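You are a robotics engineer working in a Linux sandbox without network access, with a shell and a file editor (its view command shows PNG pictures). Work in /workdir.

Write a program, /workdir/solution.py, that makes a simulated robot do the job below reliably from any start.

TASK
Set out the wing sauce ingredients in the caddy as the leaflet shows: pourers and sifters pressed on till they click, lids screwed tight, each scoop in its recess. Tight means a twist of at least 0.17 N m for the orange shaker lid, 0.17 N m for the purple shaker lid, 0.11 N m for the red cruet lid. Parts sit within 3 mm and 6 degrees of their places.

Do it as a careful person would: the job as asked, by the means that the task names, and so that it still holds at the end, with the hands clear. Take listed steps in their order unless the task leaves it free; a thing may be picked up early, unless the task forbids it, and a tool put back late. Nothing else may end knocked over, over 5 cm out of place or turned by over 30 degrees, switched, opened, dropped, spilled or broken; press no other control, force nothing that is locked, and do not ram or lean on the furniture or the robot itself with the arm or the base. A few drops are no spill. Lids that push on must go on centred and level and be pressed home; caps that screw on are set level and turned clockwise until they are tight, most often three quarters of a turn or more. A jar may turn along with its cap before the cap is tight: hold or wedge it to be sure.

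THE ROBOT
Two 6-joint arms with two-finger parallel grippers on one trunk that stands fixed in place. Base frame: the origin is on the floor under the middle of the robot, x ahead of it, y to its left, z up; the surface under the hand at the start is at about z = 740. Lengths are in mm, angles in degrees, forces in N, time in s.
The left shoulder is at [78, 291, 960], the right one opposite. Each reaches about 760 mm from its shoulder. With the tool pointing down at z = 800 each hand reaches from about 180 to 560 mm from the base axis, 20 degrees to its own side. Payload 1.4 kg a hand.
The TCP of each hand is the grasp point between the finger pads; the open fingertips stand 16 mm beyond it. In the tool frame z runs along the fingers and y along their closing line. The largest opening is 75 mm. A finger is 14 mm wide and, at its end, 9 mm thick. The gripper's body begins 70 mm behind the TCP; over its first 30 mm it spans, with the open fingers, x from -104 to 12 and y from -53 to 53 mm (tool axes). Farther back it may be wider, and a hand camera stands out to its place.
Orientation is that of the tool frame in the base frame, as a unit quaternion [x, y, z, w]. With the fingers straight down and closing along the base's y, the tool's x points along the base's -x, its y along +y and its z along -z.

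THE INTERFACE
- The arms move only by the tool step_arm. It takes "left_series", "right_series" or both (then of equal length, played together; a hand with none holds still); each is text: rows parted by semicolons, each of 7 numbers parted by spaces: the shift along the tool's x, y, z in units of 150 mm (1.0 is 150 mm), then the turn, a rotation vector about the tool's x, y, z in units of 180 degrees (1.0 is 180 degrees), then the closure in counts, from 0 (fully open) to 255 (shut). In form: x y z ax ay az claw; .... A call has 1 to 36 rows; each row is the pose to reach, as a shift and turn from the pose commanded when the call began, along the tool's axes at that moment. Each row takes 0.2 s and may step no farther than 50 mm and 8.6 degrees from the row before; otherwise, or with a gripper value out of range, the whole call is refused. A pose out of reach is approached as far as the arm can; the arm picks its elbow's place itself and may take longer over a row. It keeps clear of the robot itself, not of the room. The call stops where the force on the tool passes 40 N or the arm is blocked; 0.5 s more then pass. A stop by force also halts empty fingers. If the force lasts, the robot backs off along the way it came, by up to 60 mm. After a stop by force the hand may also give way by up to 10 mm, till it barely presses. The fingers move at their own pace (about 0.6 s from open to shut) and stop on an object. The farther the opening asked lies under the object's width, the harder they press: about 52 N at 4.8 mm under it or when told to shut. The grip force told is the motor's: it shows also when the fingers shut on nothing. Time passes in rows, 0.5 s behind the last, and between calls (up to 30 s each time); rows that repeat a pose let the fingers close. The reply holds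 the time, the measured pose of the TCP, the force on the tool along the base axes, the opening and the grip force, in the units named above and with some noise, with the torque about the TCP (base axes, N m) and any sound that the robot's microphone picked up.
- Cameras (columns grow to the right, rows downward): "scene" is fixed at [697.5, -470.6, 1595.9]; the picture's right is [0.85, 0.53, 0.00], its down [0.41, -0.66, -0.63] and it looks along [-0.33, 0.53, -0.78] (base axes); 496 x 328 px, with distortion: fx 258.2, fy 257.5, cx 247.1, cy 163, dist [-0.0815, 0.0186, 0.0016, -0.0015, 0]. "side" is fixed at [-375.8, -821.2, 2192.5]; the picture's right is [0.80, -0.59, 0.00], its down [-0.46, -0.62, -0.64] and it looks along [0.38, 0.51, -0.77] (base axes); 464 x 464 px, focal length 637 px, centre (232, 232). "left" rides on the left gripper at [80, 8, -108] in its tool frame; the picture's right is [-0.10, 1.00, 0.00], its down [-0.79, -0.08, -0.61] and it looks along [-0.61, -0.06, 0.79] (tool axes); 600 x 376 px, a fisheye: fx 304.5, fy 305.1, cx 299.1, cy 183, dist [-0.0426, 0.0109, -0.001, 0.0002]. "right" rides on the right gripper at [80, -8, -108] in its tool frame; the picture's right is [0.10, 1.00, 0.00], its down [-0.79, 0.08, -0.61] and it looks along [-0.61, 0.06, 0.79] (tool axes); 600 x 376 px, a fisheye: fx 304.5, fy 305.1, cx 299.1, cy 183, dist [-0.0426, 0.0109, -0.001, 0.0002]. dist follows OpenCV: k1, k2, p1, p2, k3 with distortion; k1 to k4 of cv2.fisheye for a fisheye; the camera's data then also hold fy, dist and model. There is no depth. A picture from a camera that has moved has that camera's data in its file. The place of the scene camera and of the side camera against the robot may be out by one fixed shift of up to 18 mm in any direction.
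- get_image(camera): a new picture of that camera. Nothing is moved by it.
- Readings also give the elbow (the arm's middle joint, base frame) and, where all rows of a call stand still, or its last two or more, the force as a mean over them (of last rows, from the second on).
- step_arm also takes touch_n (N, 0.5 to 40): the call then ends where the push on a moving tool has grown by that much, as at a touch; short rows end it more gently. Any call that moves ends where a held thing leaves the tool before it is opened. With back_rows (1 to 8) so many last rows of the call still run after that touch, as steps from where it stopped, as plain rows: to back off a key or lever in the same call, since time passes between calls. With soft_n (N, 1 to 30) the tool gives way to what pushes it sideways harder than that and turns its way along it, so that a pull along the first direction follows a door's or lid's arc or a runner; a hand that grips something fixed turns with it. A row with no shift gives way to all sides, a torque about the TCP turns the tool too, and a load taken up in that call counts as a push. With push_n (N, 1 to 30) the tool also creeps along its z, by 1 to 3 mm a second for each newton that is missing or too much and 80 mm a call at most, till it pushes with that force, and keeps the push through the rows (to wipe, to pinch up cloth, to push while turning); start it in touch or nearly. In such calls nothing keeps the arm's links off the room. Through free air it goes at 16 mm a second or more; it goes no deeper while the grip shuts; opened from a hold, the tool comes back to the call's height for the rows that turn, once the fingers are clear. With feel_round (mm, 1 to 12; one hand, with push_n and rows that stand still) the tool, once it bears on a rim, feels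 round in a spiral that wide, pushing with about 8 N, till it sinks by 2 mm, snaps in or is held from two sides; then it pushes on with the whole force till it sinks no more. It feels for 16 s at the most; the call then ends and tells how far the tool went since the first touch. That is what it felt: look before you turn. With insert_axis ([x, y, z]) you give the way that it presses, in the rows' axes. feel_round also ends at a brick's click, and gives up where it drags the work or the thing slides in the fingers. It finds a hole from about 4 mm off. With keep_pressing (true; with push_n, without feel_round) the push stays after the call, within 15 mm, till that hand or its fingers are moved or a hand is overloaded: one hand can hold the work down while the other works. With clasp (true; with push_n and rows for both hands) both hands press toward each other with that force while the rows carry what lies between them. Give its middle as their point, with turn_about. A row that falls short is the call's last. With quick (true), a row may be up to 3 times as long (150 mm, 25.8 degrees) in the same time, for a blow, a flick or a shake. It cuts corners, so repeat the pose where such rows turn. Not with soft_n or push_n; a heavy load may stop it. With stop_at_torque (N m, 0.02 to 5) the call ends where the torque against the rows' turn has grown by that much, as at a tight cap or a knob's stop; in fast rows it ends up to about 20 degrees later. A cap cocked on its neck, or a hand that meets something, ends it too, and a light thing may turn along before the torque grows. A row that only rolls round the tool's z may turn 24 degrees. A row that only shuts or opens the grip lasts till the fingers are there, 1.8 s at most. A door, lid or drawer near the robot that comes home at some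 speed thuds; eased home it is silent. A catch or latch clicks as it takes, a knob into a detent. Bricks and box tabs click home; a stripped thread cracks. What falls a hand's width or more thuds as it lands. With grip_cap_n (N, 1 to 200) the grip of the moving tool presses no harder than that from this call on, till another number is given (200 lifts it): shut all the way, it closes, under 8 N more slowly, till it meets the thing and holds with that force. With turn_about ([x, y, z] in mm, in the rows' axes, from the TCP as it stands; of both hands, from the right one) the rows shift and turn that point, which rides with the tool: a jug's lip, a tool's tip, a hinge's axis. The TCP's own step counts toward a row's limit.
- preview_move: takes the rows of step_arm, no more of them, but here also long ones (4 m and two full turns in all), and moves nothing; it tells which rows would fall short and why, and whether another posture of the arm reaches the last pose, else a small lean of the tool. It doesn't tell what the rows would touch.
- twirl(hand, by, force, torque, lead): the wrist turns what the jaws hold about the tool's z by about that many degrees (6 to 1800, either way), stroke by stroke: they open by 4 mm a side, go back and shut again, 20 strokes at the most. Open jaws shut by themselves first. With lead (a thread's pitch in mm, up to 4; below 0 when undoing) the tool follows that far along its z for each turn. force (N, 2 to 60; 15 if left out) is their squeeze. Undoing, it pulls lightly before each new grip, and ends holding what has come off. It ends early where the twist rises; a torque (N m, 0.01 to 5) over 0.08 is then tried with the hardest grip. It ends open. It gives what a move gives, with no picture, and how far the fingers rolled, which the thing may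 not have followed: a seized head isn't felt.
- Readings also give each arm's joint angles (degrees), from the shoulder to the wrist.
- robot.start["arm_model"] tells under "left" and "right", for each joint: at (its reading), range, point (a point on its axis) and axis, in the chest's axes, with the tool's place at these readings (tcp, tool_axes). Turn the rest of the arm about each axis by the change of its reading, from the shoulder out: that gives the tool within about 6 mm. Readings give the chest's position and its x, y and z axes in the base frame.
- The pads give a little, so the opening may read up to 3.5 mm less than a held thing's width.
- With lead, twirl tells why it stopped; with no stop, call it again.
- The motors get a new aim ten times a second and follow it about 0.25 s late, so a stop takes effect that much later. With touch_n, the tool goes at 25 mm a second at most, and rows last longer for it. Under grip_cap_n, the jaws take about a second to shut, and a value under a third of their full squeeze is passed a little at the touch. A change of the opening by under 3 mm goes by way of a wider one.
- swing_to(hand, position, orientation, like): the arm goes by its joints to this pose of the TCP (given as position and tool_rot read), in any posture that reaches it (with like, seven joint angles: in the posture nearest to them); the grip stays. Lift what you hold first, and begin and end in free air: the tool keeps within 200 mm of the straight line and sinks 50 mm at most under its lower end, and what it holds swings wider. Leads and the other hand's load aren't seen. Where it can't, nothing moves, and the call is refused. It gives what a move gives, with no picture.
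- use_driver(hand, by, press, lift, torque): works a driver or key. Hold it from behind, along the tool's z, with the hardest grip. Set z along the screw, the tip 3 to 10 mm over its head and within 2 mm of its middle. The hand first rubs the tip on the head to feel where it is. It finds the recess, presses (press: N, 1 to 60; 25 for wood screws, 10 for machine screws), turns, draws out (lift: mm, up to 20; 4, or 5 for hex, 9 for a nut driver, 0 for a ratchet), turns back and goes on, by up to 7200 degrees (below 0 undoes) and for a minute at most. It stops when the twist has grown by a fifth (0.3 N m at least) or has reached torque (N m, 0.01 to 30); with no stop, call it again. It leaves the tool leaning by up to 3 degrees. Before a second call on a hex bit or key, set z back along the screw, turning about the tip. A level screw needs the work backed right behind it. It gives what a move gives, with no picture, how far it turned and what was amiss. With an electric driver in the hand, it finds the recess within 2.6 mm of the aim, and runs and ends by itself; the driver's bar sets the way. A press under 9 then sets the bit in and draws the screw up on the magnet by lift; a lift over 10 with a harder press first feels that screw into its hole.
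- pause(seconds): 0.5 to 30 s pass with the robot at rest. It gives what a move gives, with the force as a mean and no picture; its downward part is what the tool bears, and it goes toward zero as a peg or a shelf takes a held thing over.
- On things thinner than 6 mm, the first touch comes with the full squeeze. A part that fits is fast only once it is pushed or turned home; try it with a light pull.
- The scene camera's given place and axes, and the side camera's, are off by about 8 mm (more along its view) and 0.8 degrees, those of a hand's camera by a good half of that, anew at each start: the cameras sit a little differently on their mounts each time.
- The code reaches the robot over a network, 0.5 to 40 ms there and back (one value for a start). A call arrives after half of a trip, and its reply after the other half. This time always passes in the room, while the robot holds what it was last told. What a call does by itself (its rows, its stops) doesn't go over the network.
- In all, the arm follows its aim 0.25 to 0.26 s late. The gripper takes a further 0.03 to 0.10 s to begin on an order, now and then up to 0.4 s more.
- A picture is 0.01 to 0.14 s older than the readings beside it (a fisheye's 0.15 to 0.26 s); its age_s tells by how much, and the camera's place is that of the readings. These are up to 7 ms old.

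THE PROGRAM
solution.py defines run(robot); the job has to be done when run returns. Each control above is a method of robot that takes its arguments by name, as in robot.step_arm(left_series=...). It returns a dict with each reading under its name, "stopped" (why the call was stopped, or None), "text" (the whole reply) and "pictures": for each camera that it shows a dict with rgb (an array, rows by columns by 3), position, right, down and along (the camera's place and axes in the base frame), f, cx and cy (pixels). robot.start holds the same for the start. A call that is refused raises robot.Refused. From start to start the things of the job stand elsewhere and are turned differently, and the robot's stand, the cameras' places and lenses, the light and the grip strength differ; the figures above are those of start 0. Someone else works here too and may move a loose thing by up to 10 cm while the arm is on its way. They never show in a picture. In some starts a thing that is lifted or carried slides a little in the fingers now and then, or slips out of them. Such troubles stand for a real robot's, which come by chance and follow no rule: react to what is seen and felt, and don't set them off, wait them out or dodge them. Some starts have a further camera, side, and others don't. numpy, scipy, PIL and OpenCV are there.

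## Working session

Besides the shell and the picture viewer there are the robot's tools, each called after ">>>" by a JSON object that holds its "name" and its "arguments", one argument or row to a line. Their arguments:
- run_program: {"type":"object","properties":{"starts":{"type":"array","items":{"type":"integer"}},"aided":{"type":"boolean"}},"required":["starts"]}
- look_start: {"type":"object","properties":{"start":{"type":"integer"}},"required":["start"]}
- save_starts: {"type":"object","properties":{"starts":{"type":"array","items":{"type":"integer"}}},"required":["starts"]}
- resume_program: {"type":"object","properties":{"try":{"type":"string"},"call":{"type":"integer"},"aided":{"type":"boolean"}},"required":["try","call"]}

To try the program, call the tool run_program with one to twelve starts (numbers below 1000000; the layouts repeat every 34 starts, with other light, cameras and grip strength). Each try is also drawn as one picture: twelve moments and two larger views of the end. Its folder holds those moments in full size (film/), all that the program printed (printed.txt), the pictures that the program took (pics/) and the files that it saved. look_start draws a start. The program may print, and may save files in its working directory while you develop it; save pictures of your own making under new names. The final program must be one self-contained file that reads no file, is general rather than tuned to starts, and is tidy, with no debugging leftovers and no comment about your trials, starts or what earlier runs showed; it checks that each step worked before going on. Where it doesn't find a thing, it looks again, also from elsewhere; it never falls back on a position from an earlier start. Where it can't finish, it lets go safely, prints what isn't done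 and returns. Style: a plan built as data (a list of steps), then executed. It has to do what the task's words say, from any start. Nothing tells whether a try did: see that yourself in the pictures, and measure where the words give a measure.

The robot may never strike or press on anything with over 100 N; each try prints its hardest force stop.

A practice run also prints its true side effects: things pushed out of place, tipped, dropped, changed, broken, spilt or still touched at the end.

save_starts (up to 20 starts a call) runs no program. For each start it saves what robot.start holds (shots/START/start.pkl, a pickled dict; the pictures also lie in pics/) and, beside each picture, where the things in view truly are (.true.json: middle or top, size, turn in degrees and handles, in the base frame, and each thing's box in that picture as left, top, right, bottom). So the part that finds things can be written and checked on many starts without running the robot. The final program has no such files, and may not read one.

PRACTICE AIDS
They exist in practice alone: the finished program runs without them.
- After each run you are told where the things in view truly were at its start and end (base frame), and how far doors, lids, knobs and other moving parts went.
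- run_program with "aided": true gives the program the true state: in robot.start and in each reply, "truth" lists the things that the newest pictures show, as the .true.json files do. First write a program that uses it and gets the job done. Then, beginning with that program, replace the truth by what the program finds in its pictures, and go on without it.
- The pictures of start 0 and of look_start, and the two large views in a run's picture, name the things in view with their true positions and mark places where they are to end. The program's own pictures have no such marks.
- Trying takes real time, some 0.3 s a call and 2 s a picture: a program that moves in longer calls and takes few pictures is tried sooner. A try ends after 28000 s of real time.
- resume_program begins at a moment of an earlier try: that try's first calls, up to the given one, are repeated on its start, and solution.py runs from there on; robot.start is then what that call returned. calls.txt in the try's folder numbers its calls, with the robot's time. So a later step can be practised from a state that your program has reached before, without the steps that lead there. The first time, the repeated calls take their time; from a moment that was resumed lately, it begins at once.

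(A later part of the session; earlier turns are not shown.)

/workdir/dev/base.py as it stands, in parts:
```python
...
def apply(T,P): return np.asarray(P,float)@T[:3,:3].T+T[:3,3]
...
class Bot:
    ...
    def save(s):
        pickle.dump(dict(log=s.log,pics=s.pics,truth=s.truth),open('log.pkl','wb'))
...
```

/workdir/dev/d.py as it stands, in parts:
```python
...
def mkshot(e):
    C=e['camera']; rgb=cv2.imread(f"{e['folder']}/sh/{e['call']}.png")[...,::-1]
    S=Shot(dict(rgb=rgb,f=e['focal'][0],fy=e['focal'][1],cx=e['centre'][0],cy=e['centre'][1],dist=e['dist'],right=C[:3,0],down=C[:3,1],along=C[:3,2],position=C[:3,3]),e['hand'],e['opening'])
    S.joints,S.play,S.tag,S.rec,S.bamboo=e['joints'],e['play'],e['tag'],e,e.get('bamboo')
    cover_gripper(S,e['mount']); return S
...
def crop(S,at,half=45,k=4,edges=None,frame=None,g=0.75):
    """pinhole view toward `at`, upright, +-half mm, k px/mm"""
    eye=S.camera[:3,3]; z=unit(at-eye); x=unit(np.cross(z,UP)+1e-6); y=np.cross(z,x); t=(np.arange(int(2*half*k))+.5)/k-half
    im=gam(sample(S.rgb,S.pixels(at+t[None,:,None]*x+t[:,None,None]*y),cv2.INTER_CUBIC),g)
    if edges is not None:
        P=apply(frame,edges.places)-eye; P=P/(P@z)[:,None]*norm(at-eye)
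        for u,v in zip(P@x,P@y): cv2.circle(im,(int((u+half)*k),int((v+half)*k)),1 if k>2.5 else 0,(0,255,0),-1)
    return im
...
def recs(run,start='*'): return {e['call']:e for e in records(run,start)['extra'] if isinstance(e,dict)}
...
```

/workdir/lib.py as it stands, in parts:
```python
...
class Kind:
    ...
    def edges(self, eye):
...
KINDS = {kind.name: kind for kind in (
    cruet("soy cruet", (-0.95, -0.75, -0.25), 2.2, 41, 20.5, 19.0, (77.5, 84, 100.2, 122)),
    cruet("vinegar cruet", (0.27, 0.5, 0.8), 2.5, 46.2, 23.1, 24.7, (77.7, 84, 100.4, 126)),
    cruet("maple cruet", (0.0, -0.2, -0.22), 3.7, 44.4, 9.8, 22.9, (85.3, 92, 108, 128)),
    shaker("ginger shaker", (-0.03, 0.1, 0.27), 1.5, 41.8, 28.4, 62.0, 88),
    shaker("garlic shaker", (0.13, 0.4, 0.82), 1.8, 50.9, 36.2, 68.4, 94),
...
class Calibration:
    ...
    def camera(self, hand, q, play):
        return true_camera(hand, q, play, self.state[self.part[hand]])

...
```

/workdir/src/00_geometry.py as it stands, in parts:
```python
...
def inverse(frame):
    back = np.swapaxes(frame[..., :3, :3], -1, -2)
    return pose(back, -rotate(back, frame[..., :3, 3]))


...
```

```bash
cd /workdir; ls runs/032_start35 runs/032_start35/sh | head -20; grep -n -v '^ *[0-9]* *caddy' runs/032_start35/dev.txt | cut -c1-190 | head -90
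```

```text
runs/032_start35:
calls.txt
ck
dev.txt
film.png
log.pkl
printed.txt
sh
solution.py

runs/032_start35/sh:
10.png
1044.png
1048.png
1052.png
1056.png
1059.png
1074.png
1077.png
108.png
1:71 survey [501.  21. -89.] trays 2 leaf True soy:4 vinegar:3 maple:2 ginger:1 garlic:3 blue:1 beige:0 yellow:1 white:1 red:? orange:0 purple:1 hts:1 ts:3 hTB:2 TB:3 cpu 111
2:CK 71 survey
3:CK 71 before ginger shaker
4:71 take ginger left
6:74    see ginger ok sup 0.68 seen 0.95 ch [-1.3  0.4  0.1 -0.1 -0.  -0.7] lean 0.1 err [-0.4 -0.7  0.1]
7:80    see ginger ok sup 0.67 seen 1.00 ch [ 0.1 -0.1 -0.3 -0.  -0.1  0. ] lean 0.2 err [-0.4 -0.6 -0.2]
8:83   closed off [-1.1  0.3 -1.6] opening 33.5 / 34.9 F [-0.5 -0.2  1.1]
9:85    see ginger NO sup 0.46 seen 0.89 ch [0. 0. 0. 0. 0. 0.] lean 0.2 err [-1.1 -2.  -0.2]
10:86   taken stance [414. 267. 867.  -2.  31.] open 33.5 in hand [41.9 -0.1 79.6] F [ 0.2 -0.1 -2.1] true [-246.  -73.   37.] yaw -12 tilt 1
12:89    see ginger NO sup 0.42 seen 0.89 ch [0. 0. 0. 0. 0. 0.] lean 0.2 err [-0.8 -1.2  0.9]
14:92    see ginger NO sup 0.39 seen 0.89 ch [0. 0. 0. 0. 0. 0.] lean 0.3 err [-0.6 -1.6  0.2]
15:98   approach off [ 0.9 -0.2 28.5 -0.  -0.1  0. ] push -0.1 heard '' stop None [ 9. 32.] true [-1. 77. 39.] yaw -24 tilt 0
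16:100   descend off [ 1.  -0.3 22.6 -0.2 -0.3 -0. ] push 0.9 heard '' stop None  true [-1. 77. 34.] yaw -24 tilt 0
17:100   STIR (5, 2.0)
18:102   descend off [ 1.4 -0.8 22.3 -0.3 -0.5  0.1] push 0.5 heard '' stop None  true [-1. 78. 34.] yaw -24 tilt 1
19:102   STIR (8, 2.0)
20:104   descend off [ 1.4 -0.5 22.7 -0.2 -0.4 -0.1] push 0.2 heard '' stop None  true [-1. 78. 34.] yaw -24 tilt 0
21:ginger shaker: it does not go in
23:108    see ginger NO sup 0.41 seen 0.89 ch [0. 0. 0. 0. 0. 0.] lean 0.1 err [-0.5 -1.7 -0.3]
25:111    see ginger NO sup 0.42 seen 0.90 ch [0. 0. 0. 0. 0. 0.] lean 0.0 err [-0.4 -1.9  0.1]
26:113   approach off [-0.2  0.4 26.9  0.1 -0.  -0. ] push 0.4 heard '' stop None [ 9. 32.] true [-2. 76. 38.] yaw -24 tilt 0
27:116   descend off [ 1.3 -1.  22.8 -0.3 -0.3  0.2] push 2.4 heard '' stop None  true [ 0. 77. 34.] yaw -23 tilt 1
28:116   STIR (5, 2.0)
29:118   descend off [ 0.  -0.1 22.8 -0.1 -0.2  0.1] push 0.4 heard '' stop None  true [-1. 76. 34.] yaw -24 tilt 0
30:118   STIR (8, 2.0)
31:120   descend off [ 1.7 -0.5 22.4 -0.3 -0.5  0.1] push -0.1 heard '' stop None  true [ 1. 77. 34.] yaw -24 tilt 1
32:ginger shaker: it does not go in
33:122   STOP stopped in row 14 (left hand): the held thing left the tool; the commanded pose is now the measured one F [ 1.6 -0.2 -0.3] [422. 262. 875.  -1.  33.]
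34:122   approach off [ 9.5 -7.8 41.5 -0.2 -1.3 -0.3] push 1.2 heard '' stop stopped in row 14 (left hand): the held thing left the tool; the commanded pose is now the measured one [-1. 33.]
35:133 take ginger left
37:136    see ginger ok sup 0.59 seen 0.95 ch [-0.5  0.1  0.  -0.  -0.  -0.4] lean 0.0 err [-0.  -0.7  0. ]
38:140    see ginger ok sup 0.63 seen 1.00 ch [ 0.5 -0.2 -0.  -0.1  0.  -0. ] lean 0.1 err [-0.5 -0.5  0. ]
39:143   closed off [ 0.5  0.7 -1.4] opening 33.9 / 34.9 F [-0.2 -0.4  1.5]
40:145    see ginger ok sup 0.61 seen 0.92 ch [-0.2  0.2 -0.3 -0.1 -0.1 -0.2] lean 0.2 err [-1.2 -0.  -0.1]
41:146   taken stance [425. 259. 868.  32.  32.] open 33.9 in hand [44.6  0.2 78.6] F [-0.2  0.3 -2.2] true [-239.  -65.   38.] yaw -6 tilt 0
43:150    see ginger ok sup 0.62 seen 0.91 ch [-0.   0.1 -0.  -0.  -0.1  0.1] lean 0.1 err [ 1.8  0.5 -0.9]
45:153    see ginger ok sup 0.60 seen 0.91 ch [-0.   0.1  0.  -0.  -0.   0.1] lean 0.6 err [-0.5  0.   0.6]
46:159   approach off [-2.9  1.9 19.7  0.4  0.8  0.1] push 0.1 heard '' stop None [-31.  31.] true [-3. 74. 31.] yaw -90 tilt 1
47:165   descend off [-2.3  1.1 -3.4 -0.1  0.3  0. ] push 3.2 heard '' stop None  true [-2. 75. 10.] yaw -90 tilt 0
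48:167   let_go off [-0.7 -0.5 -1.7 -0.1  0.2 -0.1] push 0.4 heard '' stop None  true [-2. 75. 10.] yaw -90 tilt 0
50:170    see ginger ok sup 0.72 seen 0.91 ch [ 0.3 -0.2  0.1 -0.   0.   0.3] lean 0.0 err [-0.7 -0.5  0.1]
51:170   left 0.4 true [-2. 75. 10.] yaw -90 tilt 0 seat [-2.9 74.2 10. ]
52:170 STEP set_in ginger shaker True 99 calls cpu 16
53:CK 170 before garlic shaker
54:170 take garlic left
56:173    see garlic ok sup 0.71 seen 0.92 ch [ 0.4 -1.7  0.6  0.  -0.1  0.9] lean 0.1 err [-0.8 -1.1  0.6]
57:177    see garlic ok sup 0.69 seen 0.96 ch [-0.2  0.2 -1.2  0.1 -0.1 -0. ] lean 0.2 err [-0.9 -1.3 -0.5]
58:181   closed off [-1.4 -0.4 -1.5] opening 41.8 / 42.7 F [-0.2  0.2  0.3]
59:183    see garlic ok sup 0.62 seen 0.90 ch [-0.5 -0.6 -0.8  0.2 -0.3 -0.1] lean 0.6 err [-0.9 -1.5 -0.7]
60:184   taken stance [463. 492. 868.  47.  37.] open 41.8 in hand [53.3 -0.7 80.5] F [-0.8 -0.2 -2.7] true [-476.  -25.   32.] yaw -69 tilt 0
61:185   STOP stopped in row 11 (left hand): the held thing left the tool; the commanded pose is now the measured one F [1.5 0.  0.9] [476. 208. 960.  27.  38.]
62:185   approach off [-249.9  -86.2  113.4    1.8   -2.1   53.1] push 2.7 heard '' stop stopped in row 11 (left hand): the held thing left the tool; the commanded pose is now the measured o
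63:garlic shaker: stopped in row 11 (left hand): the held thing left the tool; the commanded pose is now the measured one
64:garlic shaker: it is nowhere in sight
65:garlic shaker: it is nowhere in sight
66:garlic shaker: it is nowhere in sight
67:garlic shaker: it is nowhere in sight
68:garlic shaker: it is nowhere in sight
69:garlic shaker: it is nowhere in sight
70:532 STEP set_in garlic shaker False 362 calls cpu 114
71:CK 532 before vinegar cruet
72:532 take vinegar left
74:536    see vinegar ok sup 0.72 seen 0.88 ch [ 1.2 -0.8 -0.1 -0.  -0.  -0. ] lean 0.1 err [-0.5 -0.8 -0.1]
75:540    see vinegar ok sup 0.71 seen 0.97 ch [ 0.1  0.5 -0.  -0.  -0.1 -0. ] lean 0.1 err [-1.  -0.7 -0.1]
76:543   closed off [-0.2 -0.3 -1. ] opening 24.1 / 24.7 F [ 0.1 -0.2  0.8]
77:545    see vinegar ok sup 0.75 seen 0.79 ch [-0.2  0.1 -0.3  0.1 -0.4 -0. ] lean 0.5 err [-0.7  0.6  0.2]
78:546   taken stance [350. 343. 901.   2.  27.] open 24.1 in hand [ 48.5   0.1 108.9] F [ 0.8 -0.3 -2.6] true [-325. -139.   40.] yaw -139 tilt 0
79:546   !! MOVED garlic [5. 0. 0.] to [496.0, 255.0, 769.0] yaw -173.0 -166.0 tilt 90 90
81:550    see vinegar ok sup 0.69 seen 0.79 ch [-0.  -0.  -0.   0.  -0.1 -0. ] lean 0.6 err [ 0.6 -0.3  0.2]
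83:554    see vinegar ok sup 0.77 seen 0.79 ch [ 0.   0.  -0.1  0.  -0.  -0. ] lean 0.4 err [-0.5 -0.7  0.4]
84:560   approach off [-1.5  0.2 26.2 -0.2  0.3  0. ] push 0.6 heard '' stop None [-1. 25.] true [-64.  75.  36.] yaw -173 tilt 1
85:567   descend off [-3.3 -0.8 -2.4  0.   0.3  0. ] push 2.0 heard '' stop None  true [-64.  74.  10.] yaw -173 tilt 1
86:569   let_go off [-2.3 -0.  -0.5 -0.1  0.3  0.1] push 0.2 heard '' stop None  true [-64.  74.  10.] yaw -173 tilt 0
88:572    see vinegar ok sup 0.77 seen 0.88 ch [-0.5 -0.1 -0.   0.1 -0.1 -0. ] lean 0.1 err [-0.1 -0.3 -0. ]
89:572   left 0.6 true [-64.  74.  10.] yaw -173 tilt 0 seat [-63.9  74.2  10. ]
90:572 STEP set_in vinegar cruet True 40 calls cpu 7
91:CK 572 before maple cruet
92:572 take maple left
94:575    see maple ok sup 0.76 seen 0.65 ch [ 0.2 -0.9 -0.3 -0.   0.   0.9] lean 0.1 err [-1.8  1.5 -0.3]
95:580    see maple ok sup 0.64 seen 0.85 ch [-0.7  0.  -0.3 -0.1 -0.1  0.4] lean 0.1 err [-1.1  1.3 -0.5]
96:585   closed off [-0.7  0.8  0.2] opening 21.8 / 22.9 F [-0.4 -0.2 -0.1]
97:587    see maple ok sup 0.64 seen 0.71 ch [-0.3  0.5 -0.4 -0.2 -0.3 -0.2] lean 0.5 err [-2.3  2.5  0.1]
98:588   taken stance [551. 277. 908.  42.  49.] open 21.8 in hand [89.8  0.2 89.3] F [ 0.2 -0.4 -3. ] true [-256.   60.   40.] yaw 167 tilt 0
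100:591    see maple ok sup 0.58 seen 0.69 ch [-0.   0.2 -0.3  0.   0.  -0.1] lean 2.8 err [-0.2 -1.   1.6]
102:594    see maple ok sup 0.58 seen 0.69 ch [-0.1  0.  -0.1  0.   0.  -0.1] lean 0.5 err [0.4 0.3 1.9]
103:600   approach off [ 0.6 -0.8 30.9 -0.1 -0.2 -0.3] push 0.4 heard '' stop None [-0. 48.] true [130.  74.  41.] yaw 89 tilt 0
104:601   descend off [ 2.9 -2.9 34.1 -0.5 -0.6 -0. ] push 0.6 heard '' stop None  true [131.  75.  43.] yaw 90 tilt 0
105:601   STIR (5, 2.0)
106:608   descend off [ 1.7 -0.9 -1.  -0.1 -0.4  0. ] push 4.1 heard '' stop None  true [130.  75.  10.] yaw 90 tilt 0
107:610   let_go off [-2.9  2.9 -4.8  0.4  0.6  0. ] push 0.2 heard '' stop None  true [130.  75.  10.] yaw 90 tilt 0
```

```bash
cd /workdir; for s in 35 36 37 41 43 45 53 60; do echo "== $s"; grep -n -E '^[a-z]|STOP|STEP' runs/032_start$s/dev.txt | sed -e 's/; the commanded pose is now the measured one//' -e 's/ scoop//; s/ shaker//; s/ cruet//' | awk '{ if ($2=="STEP") {n=$(NF-3); printf "[%s %s] ", $4, n} else if ($2=="STOP") {print "\n  " substr($0,1,150)} else {printf "\n  %s", substr($0,1,70)} }' | uniq -c | grep -v '^ *1 *$' | cut -c7-; done
```

```text
== 35
1   21:ginger: it does not go in
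1   32:ginger: it does not go in
1   33:122   STOP stopped in row 14 (left hand): the held thing left the tool F [ 1.6 -0.2 -0.3] [422. 262. 875.  -1.  33.]
1 [ginger 99] 
1   61:185   STOP stopped in row 11 (left hand): the held thing left the tool F [1.5 0.  0.9] [476. 208. 960.  27.  38.]
1   63:garlic: stopped in row 11 (left hand): the held thing left the tool
1   64:garlic: it is nowhere in sight
1   65:garlic: it is nowhere in sight
1   66:garlic: it is nowhere in sight
1   67:garlic: it is nowhere in sight
1   68:garlic: it is nowhere in sight
1   69:garlic: it is nowhere in sight[garlic 362] [vinegar 40] [maple 41] [soy 41] 
1   136:beige pourer: no hold is free
1   137:beige pourer: no hand can bring it there
1   138:beige pourer: no hand can bring it there
1   139:beige pourer: no hand can bring it there
1   140:beige pourer: no hand can bring it there
1   141:beige pourer: no hand can bring it there
1   142:beige pourer: no hand can bring it there[beige 11] 
1   146:666   STOP right hand out of reach, approached as far as the arm can F [-0.8 -1.   0. ] [ 581. -171.  922.   46.   35.]
1   147:blue pourer: right hand out of reach, approached as far as the arm[blue 69] 
1   194:751   STOP stopped in row 11 (right hand): the held thing left the tool F [ 2.  -0.8  0.4] [ 647. -139.  884.   18.   46.]
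1   196:yellow sifter: stopped in row 11 (right hand): the held thing left[yellow 69] [red 116] [orange 122] 
1   306:half tablespoon: it does not go in
1   317:half tablespoon: it does not go in[half 88] [half 66] [teaspoon 36] [tablespoon 32] 
== 36
1 [garlic 36] [soy 33] [vinegar 35] [ginger 38] [maple 39] [blue 37] 
1   134:beige pourer: a finger stands on something
1   150:beige pourer: a finger stands on something
1   166:beige pourer: a finger stands on something[beige 88] [yellow 32] [white 37] [orange 110] [red 103] [purple 123] 
1   340:half tablespoon: it does not go in[half 48] [half 59] [teaspoon 30] [tablespoon 53] 
== 37
1 [half 59] [half 58] [teaspoon 58] 
1   130:tablespoon: it is not where it was
1   154:tablespoon: there is no free way[tablespoon 102] [ginger 34] 
1   195:393   STOP stopped in row 8 (left hand): the held thing left the tool F [-1.7  0.4 -0.2] [492. 395. 912.  -3.  21.]
1   197:garlic: stopped in row 8 (left hand): the held thing left the tool[garlic 57] [soy 39] 
1   244:vinegar: there is no free way[vinegar 39] [maple 34] [blue 36] [beige 37] [yellow 34] [white 42] [red 102] [purple 125] [orange 135] 
== 41
1 [garlic 37] [soy 36] [vinegar 33] 
1   70:ginger: there is no free way[ginger 37] 
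1   91:maple: there is no free way[maple 34] [blue 42] 
1   147:317   STOP stopped in row 4 (right hand): the arm was blocked F [-0.7 -0.4 10.6] [465. 182. 884.   2.  45.]
1 [beige 36] [yellow 33] [white 40] [orange 111] [purple 111] [red 109] [half 29] 
1   310:half teaspoon: the caddy does not show where it should be
1   315:half teaspoon: the caddy does not show where it should be
1   320:half teaspoon: the caddy does not show where it should be
1   353:half teaspoon: it does not go in
1   364:half teaspoon: it does not go in[half 138] [teaspoon 57] [tablespoon 31] 
== 43
1 [vinegar 40] [ginger 35] [soy 34] 
1   78:garlic: it does not go in
1   89:garlic: it does not go in
1   103:garlic: it is no longer under the hand[garlic 113] [maple 38] [blue 35] [beige 35] [yellow 31] [white 39] [orange 153] 
1   327:red lid: it does not go in
1   340:red lid: it does not go in[red 170] 
1   387:purple lid: it is not where it was
1   407:purple lid: it does not go in[purple 138] 
1   437:half tablespoon: it is not where it was
1   441:half tablespoon: the caddy does not show where it should be
1   446:half tablespoon: the caddy does not show where it should be
1   451:half tablespoon: the caddy does not show where it should be
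1   456:half tablespoon: the caddy does not show where it should be[half 103] 
1   508:half teaspoon: it is not where it was
1   513:half teaspoon: the hand met something
1   519:half teaspoon: no hold is free
1   520:half teaspoon: no hand can bring it there
1   521:half teaspoon: no hand can bring it there
1   522:half teaspoon: no hand can bring it there
1   523:half teaspoon: no hand can bring it there[half 32] 
1   527:teaspoon: there is no free way
1   528:1066   STOP right hand out of reach, approached as far as the arm can F [ 0.5 -2.  -1. ] [419.  63. 975. -89.  42.]
1   530:teaspoon: there is no free way
1   532:teaspoon: there is no free way
1   534:teaspoon: there is no free way
1   536:teaspoon: there is no free way
1   538:teaspoon: there is no free way
1   540:teaspoon: there is no free way[teaspoon 8] 
1   544:tablespoon: there is no free way
1   546:tablespoon: there is no free way
1   548:tablespoon: there is no free way
1   550:tablespoon: there is no free way
1   552:tablespoon: there is no free way
1   554:tablespoon: there is no free way
1   556:tablespoon: there is no free way[tablespoon 7] 
1   559:half teaspoon: no hand can bring it there
1   560:half teaspoon: no hand can bring it there
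1   561:half teaspoon: no hand can bring it there
1   562:half teaspoon: no hand can bring it there
1   563:half teaspoon: no hand can bring it there
1   564:half teaspoon: no hand can bring it there
1   565:half teaspoon: no hand can bring it there[half 7] 
1   569:teaspoon: there is no free way
1   571:teaspoon: there is no free way
1   573:teaspoon: there is no free way
1   575:teaspoon: there is no free way
1   577:teaspoon: there is no free way
1   579:teaspoon: there is no free way
1   581:teaspoon: there is no free way[teaspoon 7] 
1   585:tablespoon: there is no free way
1   587:tablespoon: there is no free way
1   589:tablespoon: there is no free way
1   591:tablespoon: there is no free way
1   593:tablespoon: there is no free way
1   595:tablespoon: there is no free way
1   597:tablespoon: there is no free way[tablespoon 7] 
== 45
1 [ginger 31] [garlic 38] [vinegar 32] [soy 33] [maple 37] 
1   104:291   STOP right hand out of reach, approached as far as the arm can F [-0.7 -1.3  0.9] [ 211. -319.  831.   51.  -19.]
1   105:blue pourer: right hand out of reach, approached as far as the arm[blue 63] 
1   145:beige pourer: it is not where it was
1   146:beige pourer: it is nowhere in sight
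1   147:beige pourer: it is nowhere in sight
1   151:beige pourer: it is not where it was
1   157:beige pourer: a finger stands on something
1   163:beige pourer: a finger stands on something
1   173:beige pourer: the hand met something[beige 179] [yellow 38] [white 37] [purple 112] [red 101] 
1   335:orange lid: the hand met something[orange 149] 
1   364:half tablespoon: it does not go in
1   375:half tablespoon: it does not go in[half 86] [half 30] 
1   440:teaspoon: it does not go in
1   451:teaspoon: it does not go in[teaspoon 92] 
1   498:tablespoon: it does not go in
1   509:tablespoon: it does not go in
1   520:tablespoon: the caddy does not show where it should be[tablespoon 115] 
1   559:beige pourer: the hand met something
== 53
1 [white 26] [ginger 36] [garlic 33] [vinegar 35] [soy 35] 
1   104:maple: there is no free way
1   106:maple: there is no free way
1   122:maple: there is no free way
1   124:maple: there is no free way
1   140:maple: there is no free way[maple 92] [blue 69] [beige 71] 
1   249:503   STOP stopped in row 4 (right hand): the arm was blocked F [-1.6 -1.4 11. ] [562. 114. 849.   5.  44.]
1 [yellow 41] [white 38] [red 114] 
1   315:purple lid: a finger stands on something
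1   338:purple lid: it does not go in
1   351:purple lid: it does not go in
1   359:738   STOP stopped in row 7 (right hand): the force on the tool passed its limit at 40 N (the readings are from after the stop) F [-1.2 -0.4  1.6]
1 [purple 208] 
1   418:orange lid: it does not go in
1   431:orange lid: it does not go in[orange 246] [half 29] [half 35] [teaspoon 35] [tablespoon 33] 
== 60
1 [ginger 31] [garlic 37] [vinegar 34] [soy 36] [maple 34] 
1   113:blue pourer: there is no free way
1   114:blue pourer: the hold does not suit the seat[blue 96] 
1   182:372   STOP stopped in row 5 (right hand): the arm was blocked F [-1.1 -0.2  9.6] [558. 132. 883.  -0.  52.]
1 [beige 39] 
1   193:yellow sifter: the caddy does not show where it should be
1   198:yellow sifter: the caddy does not show where it should be[yellow 81] 
1   241:white sifter: a finger stands on something[white 49] 
1   286:purple lid: it does not go in
1   299:purple lid: it does not go in[purple 177] [red 115] 
1   366:orange lid: it is not where it was
1   367:orange lid: no hand can bring it there
1   368:orange lid: no hand can bring it there
1   369:orange lid: no hand can bring it there
1   370:orange lid: no hand can bring it there
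1   371:817   STOP stopped in row 27 (right hand): the arm was blocked (hand on something outside) F [-3.   1.   0.7] [ 527. -406.  756.  -45.   -2.]
1   372:orange lid: no hand can bring it there
1   373:orange lid: no hand can bring it there[orange 20] [half 32] 
1   412:half teaspoon: it does not go in
1   423:half teaspoon: it does not go in
1   434:half teaspoon: the caddy does not show where it should be
1   439:half teaspoon: the caddy does not show where it should be[half 111] 
1   481:teaspoon: it does not go in
1   492:teaspoon: it does not go in[teaspoon 92] [tablespoon 54] 
1   552:orange lid: no hand can bring it there
1   553:orange lid: no hand can bring it there
1   554:orange lid: no hand can bring it there
1   555:orange lid: no hand can bring it there
1   556:orange lid: no hand can bring it there
1   557:orange lid: no hand can bring it there
1   558:orange lid: no hand can bring it there[orange 7] 
```

```bash
cd /workdir; f(){ sed -n "$2p" runs/032_start$1/dev.txt | sed -e "s/heard '' stop None//; s/  */ /g" | cut -c1-170; echo; }; f 35 286,345; f 41 303,385
```

```text
1041 twists 56:0.01 44:0.02 32:0.06 20:0.03 8:0.04 -4:0.06 -12:0.03 56:0.05 44:0.04 32:0.04 20:0.02 8:0.05 -4:0.05 -12:0.01 56:0.06 44:0.03 32:0.06 20:0.04 8:0.04 -4:0.04
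1041 STEP screw_on orange shaker lid True 122 calls cpu 7
CK 1041 before half tablespoon scoop
1041 take hTB right
1044 caddy sup 0.74 seen 0.76 surprise 0.3 d [ 0.2 -0.2 -0.2 -0. 0. -0. ]
1044 see hTB ok sup 0.73 seen 0.88 ch [ 0.9 0.4 0.7 1.2 0.7 -1.6] lean 0.7 err [0.1 0.7 0.7]
1048 see hTB ok sup 0.64 seen 0.89 ch [ 0.3 -0.1 0.2 0.1 0.2 -0.1] lean 0.8 err [0.4 0.6 0.9]
1050 closed off [-0.5 0.3 0. ] opening 12.5 / 13.0 F [ 0.2 -0.1 0.4]
1052 see hTB ok sup 0.67 seen 0.32 ch [ 0. 0.1 0.4 0. -0. -0.2] lean 0.9 err [0.1 0.8 0.8]
1053 taken stance [ 407. -213. 803. -13. 19.] open 12.5 in hand [-66.8 -0.1 49.6] F [ 0.3 0.2 -0.8] true [232. -18.5 38. ] yaw 0 tilt 0
1056 caddy sup 0.79 seen 0.66 surprise 1.0 d [ 0.4 -0. -0. -0. -0. 0. ]
1056 see hTB ok sup 0.80 seen 0.32 ch [ 0.3 -4.6 0.1 -1.7 0. 0.1] lean 2.0 err [ 0.3 -2. 1.4]
1059 caddy sup 0.77 seen 0.61 surprise 0.6 d [ 0.1 -0. -0.1 -0. 0. 0. ]
1059 see hTB ok sup 0.76 seen 0.32 ch [ 0.1 -0.6 0.5 0. 0. -0. ] lean 0.4 err [ 1. -1.9 3.3]
1065 approach off [ 0.1 0.1 9.8 0. -0.1 -0.1] push -0.2 [-45. 22.] true [-65. 0.5 19. ] yaw 0 tilt 1
1066 descend off [-0. 0.3 9.3 0.1 -0.1 -0.1] push 2.6 true [-65. 0.5 19. ] yaw 0 tilt 1
1066 STIR (5, 2.0)
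1068 descend off [-1.5 -0.6 9. -0. 0.5 0.2] push 3.1 true [-65. 0.5 19. ] yaw 0 tilt 1
1068 STIR (8, 2.0)
1070 descend off [-0.4 -0.3 9.3 0. 0.1 0.1] push 3.1 true [-64. 1.5 19. ] yaw 0 tilt 1
half tablespoon scoop: it does not go in
1074 caddy sup 0.78 seen 0.66 surprise 0.7 d [-0.1 -0. -0. -0. 0. 0. ]
1074 see hTB ok sup 0.73 seen 0.32 ch [ 0. -0.2 -0.1 -0.1 0. -0. ] lean 0.6 err [ 1. -2.6 3.3]
1077 caddy sup 0.75 seen 0.61 surprise 0.8 d [ 0.4 -0. 0.1 -0. -0. -0. ]
1077 see hTB ok sup 0.72 seen 0.32 ch [ 0. -0.1 0.2 0. 0. -0. ] lean 0.2 err [ 0.2 -2.1 3.6]
1081 approach off [ 0.1 -0.7 8.8 -0.2 0. 0.1] push 0.9 [-45. 21.] true [-65. -0.5 18. ] yaw 0 tilt 1
1082 descend off [ 0.2 -1.2 8.3 -0.1 -0.1 -0.1] push 2.1 true [-65. -0.5 17. ] yaw 0 tilt 1
1082 STIR (5, 2.0)
1084 descend off [ 0.9 -1.1 3.5 -0.5 -0.3 -0. ] push 2.3 true [-65. -1.5 13. ] yaw 0 tilt 1
1084 STIR (8, 2.0)
1086 descend off [-0.3 -1.8 3.9 -0.6 -0. 0.2] push 3.7 true [-65. -1.5 14. ] yaw 0 tilt 1
half tablespoon scoop: it does not go in
1090 caddy sup 0.71 seen 0.77 surprise 0.4 d [-0.3 -0.1 -0.1 0. 0. -0. ]
1090 see hTB ok sup 0.76 seen 0.32 ch [ 0. -0.1 0.3 0. 0. -0. ] lean 0.9 err [ 0.1 -3. 3.4]
1093 caddy sup 0.68 seen 0.76 surprise 0.7 d [ 0.3 0.2 -0.2 -0. -0. -0. ]
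1093 see hTB ok sup 0.77 seen 0.32 ch [ 0. -0.1 0.2 0. 0. -0. ] lean 0.4 err [ 0.3 -2.9 3. ]
1093 approach off [ 3.2 -0.7 10. -0.1 0.1 -0.2] push -0.1 [-12. 21.] true [236. -17.5 11. ] yaw 0 tilt 2
1095 descend off [-0.2 0.7 4.9 0.1 0.1 0. ] push 5.0 true [231. -15.5 5. ] yaw 0 tilt 2
1097 let_go off [-0.2 0.7 5.2 0.1 0. 0. ] push 0.0 true [231. -15.5 4. ] yaw 0 tilt 0
1098 take hTB right
1101 caddy sup 0.66 seen 0.77 surprise 0.6 d [-0.5 0.2 0.8 0.1 0.1 0. ]
1101 see hTB ok sup 0.72 seen 0.91 ch [-1.3 3.6 1. 0.4 1.4 -0.5] lean 1.4 err [0.6 0.2 0.9]
1105 see hTB ok sup 0.70 seen 0.83 ch [ 0.2 0.3 0.1 0.1 -0.2 0.1] lean 1.3 err [0.8 0.4 1. ]
1107 closed off [-0.8 -0.2 -0.9] opening 11.0 / 13.0 F [-0. 0.2 0.1]
1109 see hTB ok sup 0.64 seen 0.52 ch [ 0.1 0.1 0.2 0.2 0. -0.1] lean 1.3 err [1.1 1.8 0.8]
1110 taken stance [ 450. -211. 801. -12. 45.] open 11.0 in hand [-13.4 -0. 44.9] F [-0.1 0.2 -1. ] true [231. -15.5 38. ] yaw 0 tilt 0
1113 caddy sup 0.71 seen 0.66 surprise 1.0 d [ 0.3 0.4 -0.2 -0. -0. -0. ]
1113 see hTB ok sup 0.63 seen 0.54 ch [ 0. 0.1 -0. 0. 0. -0.1] lean 1.3 err [ 0.6 0.8 -0.5]
1116 caddy sup 0.67 seen 0.72 surprise 1.2 d [ 0.2 0.2 -0. -0.1 0. 0. ]
1116 see hTB ok sup 0.58 seen 0.52 ch [-0.1 0.1 0.1 0. -0. -0. ] lean 0.2 err [0.8 0.8 0.7]
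1120 approach off [-0.4 -0.4 8.5 -0. -0.2 0. ] push -0.5 [-43. 45.] true [-65.7 -3.5 21. ] yaw 1 tilt 2
1123 descend off [ 0.3 0.4 0.7 0.2 -0. -0. ] push 2.0 true [-65.7 -2.5 13. ] yaw 1 tilt 1
1125 let_go off [ 0.4 -0.1 0.6 0.2 -0. 0.1] push 0.1 true [-65. -2.5 13. ] yaw 0 tilt 0
1129 caddy sup 0.70 seen 0.69 surprise 1.4 d [-0.3 -0.3 -0.1 -0. -0. 0.1]
1129 see hTB ok sup 0.63 seen 0.84 ch [-0.5 0.3 0.4 0.1 -0. -0.1] lean 0.1 err [0.6 1. 0.4]
1129 left 0.9 true [-65. -2.5 13. ] yaw 0 tilt 0 seat [-63.9 -1.8 13. ]
1129 STEP set_in half tablespoon scoop True 88 calls cpu 16
CK 1129 before half teaspoon scoop
1129 take hts right
1132 caddy sup 0.68 seen 0.44 surprise 0.3 d [ 0.3 0.2 -0.6 -0. -0.1 -0. ]

756 see hTB ok sup 0.66 seen 0.80 ch [-0.2 -0.1 -0.1 0. -0. -0.2] lean 0.0 err [ 0.9 1.6 -0.1]
756 left 0.6 true [-65. -3.5 13. ] yaw 0 tilt 0 seat [-63.9 -1.8 13. ]
756 STEP set_in half tablespoon scoop True 29 calls cpu 7
CK 756 before half teaspoon scoop
756 take hts right
760 caddy --
760 caddy --
half teaspoon scoop: the caddy does not show where it should be
764 caddy sup 0.77 seen 0.66 surprise 1.4 d [-0.8 0. -0.1 0. 0. 0. ]
764 take hts right
768 caddy --
768 caddy --
half teaspoon scoop: the caddy does not show where it should be
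772 caddy sup 0.78 seen 0.62 surprise 0.7 d [ 0.1 0.3 -0. 0. -0. -0. ]
772 take hts right
775 caddy --
775 caddy --
half teaspoon scoop: the caddy does not show where it should be
779 caddy sup 0.65 seen 0.72 surprise 1.2 d [ 0.4 0.1 -0.5 -0. -0.1 -0. ]
779 take hts right
782 caddy --
782 see hts ok sup 0.70 seen 0.89 ch [-1.6 -0.6 -0.8 -0.7 1.5 0.9] lean 2.0 err [ 1.4 3.1 -0.8]
788 see hts ok sup 0.63 seen 0.99 ch [-0.7 0.1 0.2 -0.1 0.7 -0.2] lean 2.6 err [ 0.8 2.8 -0.6]
791 closed off [ 0.5 -0. 0. ] opening 21.6 / 22.2 F [1.1 0. 1.1]
793 see hts ok sup 0.62 seen 0.89 ch [-0.6 -0.1 0.3 -0.2 0.2 0.7] lean 2.9 err [ 1.8 2.8 -0.7]
794 taken stance [ 550. -283. 800. -12. 9.] open 21.6 in hand [ 3.7 0.5 23.2] F [-0. 0. -0.6] true [404.5 136.5 37. ] yaw 35 tilt 1
797 caddy sup 0.69 seen 0.58 surprise 1.3 d [ 0.5 0.2 -0.3 -0. -0.1 -0. ]
797 see hts ok sup 0.56 seen 0.89 ch [-0.1 0. 0.3 0. -0.1 -0. ] lean 1.5 err [-2.8 1.6 0.6]
800 caddy sup 0.69 seen 0.53 surprise 1.1 d [-0.2 0.2 0.2 -0. 0.1 -0. ]
800 see hts ok sup 0.58 seen 0.89 ch [-0. -0.1 0.1 0. -0. 0. ] lean 0.2 err [-2.2 1.5 -0.1]
800 approach off [ 0.5 0.3 10.9 0.1 0.2 0.3] push -0.1 [-15. 12.] true [ -5.5 -69.4 29. ] yaw 88 tilt 3
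804 descend off [ 0.3 -0.4 -2.1 -0.1 -0. -0.1] push 3.0 true [ -5.5 -70.4 18. ] yaw 88 tilt 1
806 let_go off [-0.2 -0.1 -2.9 0.1 -0. 0.2] push 0.2 true [ -7.5 -70.4 18. ] yaw 88 tilt 0
807 take hts right
810 caddy sup 0.77 seen 0.52 surprise 1.1 d [ 0.3 -0.2 -0.7 -0.1 -0.1 0. ]
810 see hts ok sup 0.69 seen 0.95 ch [-2.1 0.1 -1. -1.5 0. 1.9] lean 1.4 err [-0.4 0.2 -1. ]
814 see hts ok sup 0.64 seen 0.97 ch [-0.1 0.3 -0.1 0.1 -0.2 0.1] lean 1.3 err [-0.7 0.2 -1.1]
817 closed off [-0.1 0.1 -0.3] opening 12.5 / 13.0 F [-0.4 -0.4 -0.1]
819 see hts ok sup 0.63 seen 0.42 ch [ 0.1 -0.3 -0.2 -0. 0. -0. ] lean 1.3 err [-1. 0.5 -1.1]
820 taken stance [326. 47. 815. 38. 9.] open 12.5 in hand [-71.8 -0. 37. ] F [-0.1 0. -0.6] true [ -6.5 -69.4 51. ] yaw 88 tilt 0
823 caddy sup 0.71 seen 0.53 surprise 1.1 d [ 0.5 0. 0.2 -0. -0. 0. ]
823 see hts ok sup 0.59 seen 0.44 ch [ 0.1 -0.1 0.1 -0. 0.1 -0. ] lean 0.4 err [0.1 1.4 0.3]
826 caddy sup 0.67 seen 0.49 surprise 0.7 d [-0.2 0.2 0.3 0. 0.1 -0. ]
826 see hts ok sup 0.72 seen 0.43 ch [ 0.2 -1.9 1.9 -0.6 0. -0. ] lean 0.8 err [ 0.4 -1. 2. ]
828 approach off [ 0. 0.1 8.7 0.2 -0.2 -0. ] push -0.3 [-56. 11.] true [-4. -1.5 18. ] yaw 0 tilt 2
830 descend off [-0. -0.5 4.3 0.1 -0. 0. ] push 3.9 true [-4. -1.5 15. ] yaw 0 tilt 2
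830 STIR (5, 2.0)
832 descend off [-0.2 -0.6 3.8 -0.1 0.1 0.1] push 2.5 true [-4. -1.5 14. ] yaw 0 tilt 1
832 STIR (8, 2.0)
834 descend off [-0.5 -1.1 3.6 -0.1 0.2 0.2] push 3.6 true [-4. -1.5 14. ] yaw 0 tilt 1
half teaspoon scoop: it does not go in
838 caddy sup 0.70 seen 0.54 surprise 0.9 d [ 0.2 0.3 -0. -0. 0. -0. ]
838 see hts ok sup 0.67 seen 0.46 ch [ 0.2 -0.4 -0.1 -0.2 0.1 -0.1] lean 0.3 err [ 0. -1.3 2.8]
841 caddy sup 0.67 seen 0.49 surprise 0.8 d [ 0.4 -0. -0.1 -0. -0. -0. ]
841 see hts ok sup 0.66 seen 0.44 ch [ 0.1 -0.2 0.1 -0. 0. -0. ] lean 0.2 err [ 0.4 -0.5 2.6]
844 approach off [ 0.4 -0.6 9. 0.1 -0.1 -0.2] push -0.1 [-56. 11.] true [-4. -1.5 18. ] yaw 0 tilt 2
846 descend off [ 0.4 -0.6 4.4 -0.3 -0.1 -0.1] push 1.8 true [-4. -1.5 15. ] yaw 0 tilt 2
846 STIR (5, 2.0)
848 descend off [-0.2 -0.6 4.5 -0.1 0. 0.2] push 3.1 true [-5.8 -1.5 14. ] yaw 1 tilt 2
848 STIR (8, 2.0)
850 descend off [-0.1 -1.5 3.5 -0.6 0. 0.2] push 2.8 true [-4.8 -1.5 14. ] yaw 1 tilt 1
half teaspoon scoop: it does not go in
854 caddy sup 0.80 seen 0.57 surprise 1.2 d [-0. -0.1 -0.4 -0. -0.1 0. ]
854 see hts ok sup 0.74 seen 0.40 ch [ 0.4 -0. -0.3 -0. 0.1 -0.2] lean 1.5 err [1.3 0.6 2. ]
857 caddy sup 0.79 seen 0.55 surprise 1.5 d [ 0.6 0.2 -0.3 -0. -0. -0.1]
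857 see hts ok sup 0.67 seen 0.40 ch [ 0.1 0. 0. -0. 0.1 -0.1] lean 1.2 err [1.1 1.6 1.6]
857 approach off [ 1.5 0.3 12.7 0.2 0. -0.2] push 0.1 [38. 10.] true [ -9.5 -70.2 29. ] yaw 89 tilt 1
861 descend off [-0.4 -0.1 1.7 -0. 0. 0.1] push 2.6 true [-10.5 -72.2 18. ] yaw 89 tilt 1
863 let_go off [-0.4 -0.1 2. -0. 0. 0.1] push -0.1 true [-10.5 -73.2 18. ] yaw 89 tilt 0
864 take hts right
867 caddy sup 0.72 seen 0.52 surprise 1.4 d [ 0.1 -0.4 -0.2 -0.1 -0. 0. ]
867 see hts ok sup 0.71 seen 0.89 ch [-2.1 2.6 -0.4 -1.3 -0.6 1.1] lean 2.8 err [-0. 0.6 -0.5]
871 see hts ok sup 0.62 seen 0.99 ch [ 0. -0.3 -0.2 0.9 0. 0.1] lean 2.0 err [ 0.3 0.6 -0.6]
873 closed off [-0.4 0. 0.5] opening 10.9 / 13.0 F [-0.6 -0.4 0.6]
875 see hts ok sup 0.63 seen 0.59 ch [-0.6 -0.6 0.1 0.4 -0. 0.2] lean 1.6 err [ 0.2 -0.9 -0.6]
876 taken stance [324. 92. 817. 35. 35.] open 10.9 in hand [-12.7 0.7 40. ] F [ 0.3 -0.2 -0.9] true [-10.5 -72.2 52. ] yaw 89 tilt 1
879 caddy sup 0.60 seen 0.59 surprise 0.8 d [-0.3 -0.3 -0. -0. -0. 0.1]
879 see hts ok sup 0.62 seen 0.54 ch [ 0. -0.2 0.2 0. 0.1 0.1] lean 0.5 err [-0.2 0.3 0.9]
882 caddy sup 0.61 seen 0.62 surprise 1.3 d [-0.3 -0.1 0.3 -0. 0.1 0. ]
882 see hts ok sup 0.56 seen 0.54 ch [-0. -0.1 0.1 0. 0. 0. ] lean 0.3 err [0.3 0.5 1. ]
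886 approach off [-0.1 0.4 9.2 0.2 0. -0.1] push -0.2 [-53. 36.] true [-2.2 -1.5 21. ] yaw -1 tilt 1
889 descend off [ 0.5 -0.2 1.7 -0.2 -0. 0.2] push 2.0 true [-3. -1.5 14. ] yaw 0 tilt 1
891 let_go off [-1.2 0.4 1.8 0.1 0.5 -0. ] push 0.5 true [-3. -1.5 13. ] yaw 0 tilt 0
```

```bash
cd /workdir; ./py <<'E'
R=recs(32,35); ims=[]
for c in (1052,1056,1059):
    e=R[c]; S=mkshot(e); n='half tablespoon scoop'; f=[x for x in e['fits'] if x[0]==n][-1]; K=KINDS[n]
    F=S.camera@f[1]; at=apply(F,[0,-75,10])
    ims+=[crop(S,at,35,5,None,None,.6),crop(S,at,35,5,K.edges(inverse(f[5])[:3,3]),S.camera@f[5],.6),crop(S,at,35,5,K.edges(inverse(f[1])[:3,3]),F,.6)]
save(ims,3)
E
```

```text
(no output)
```

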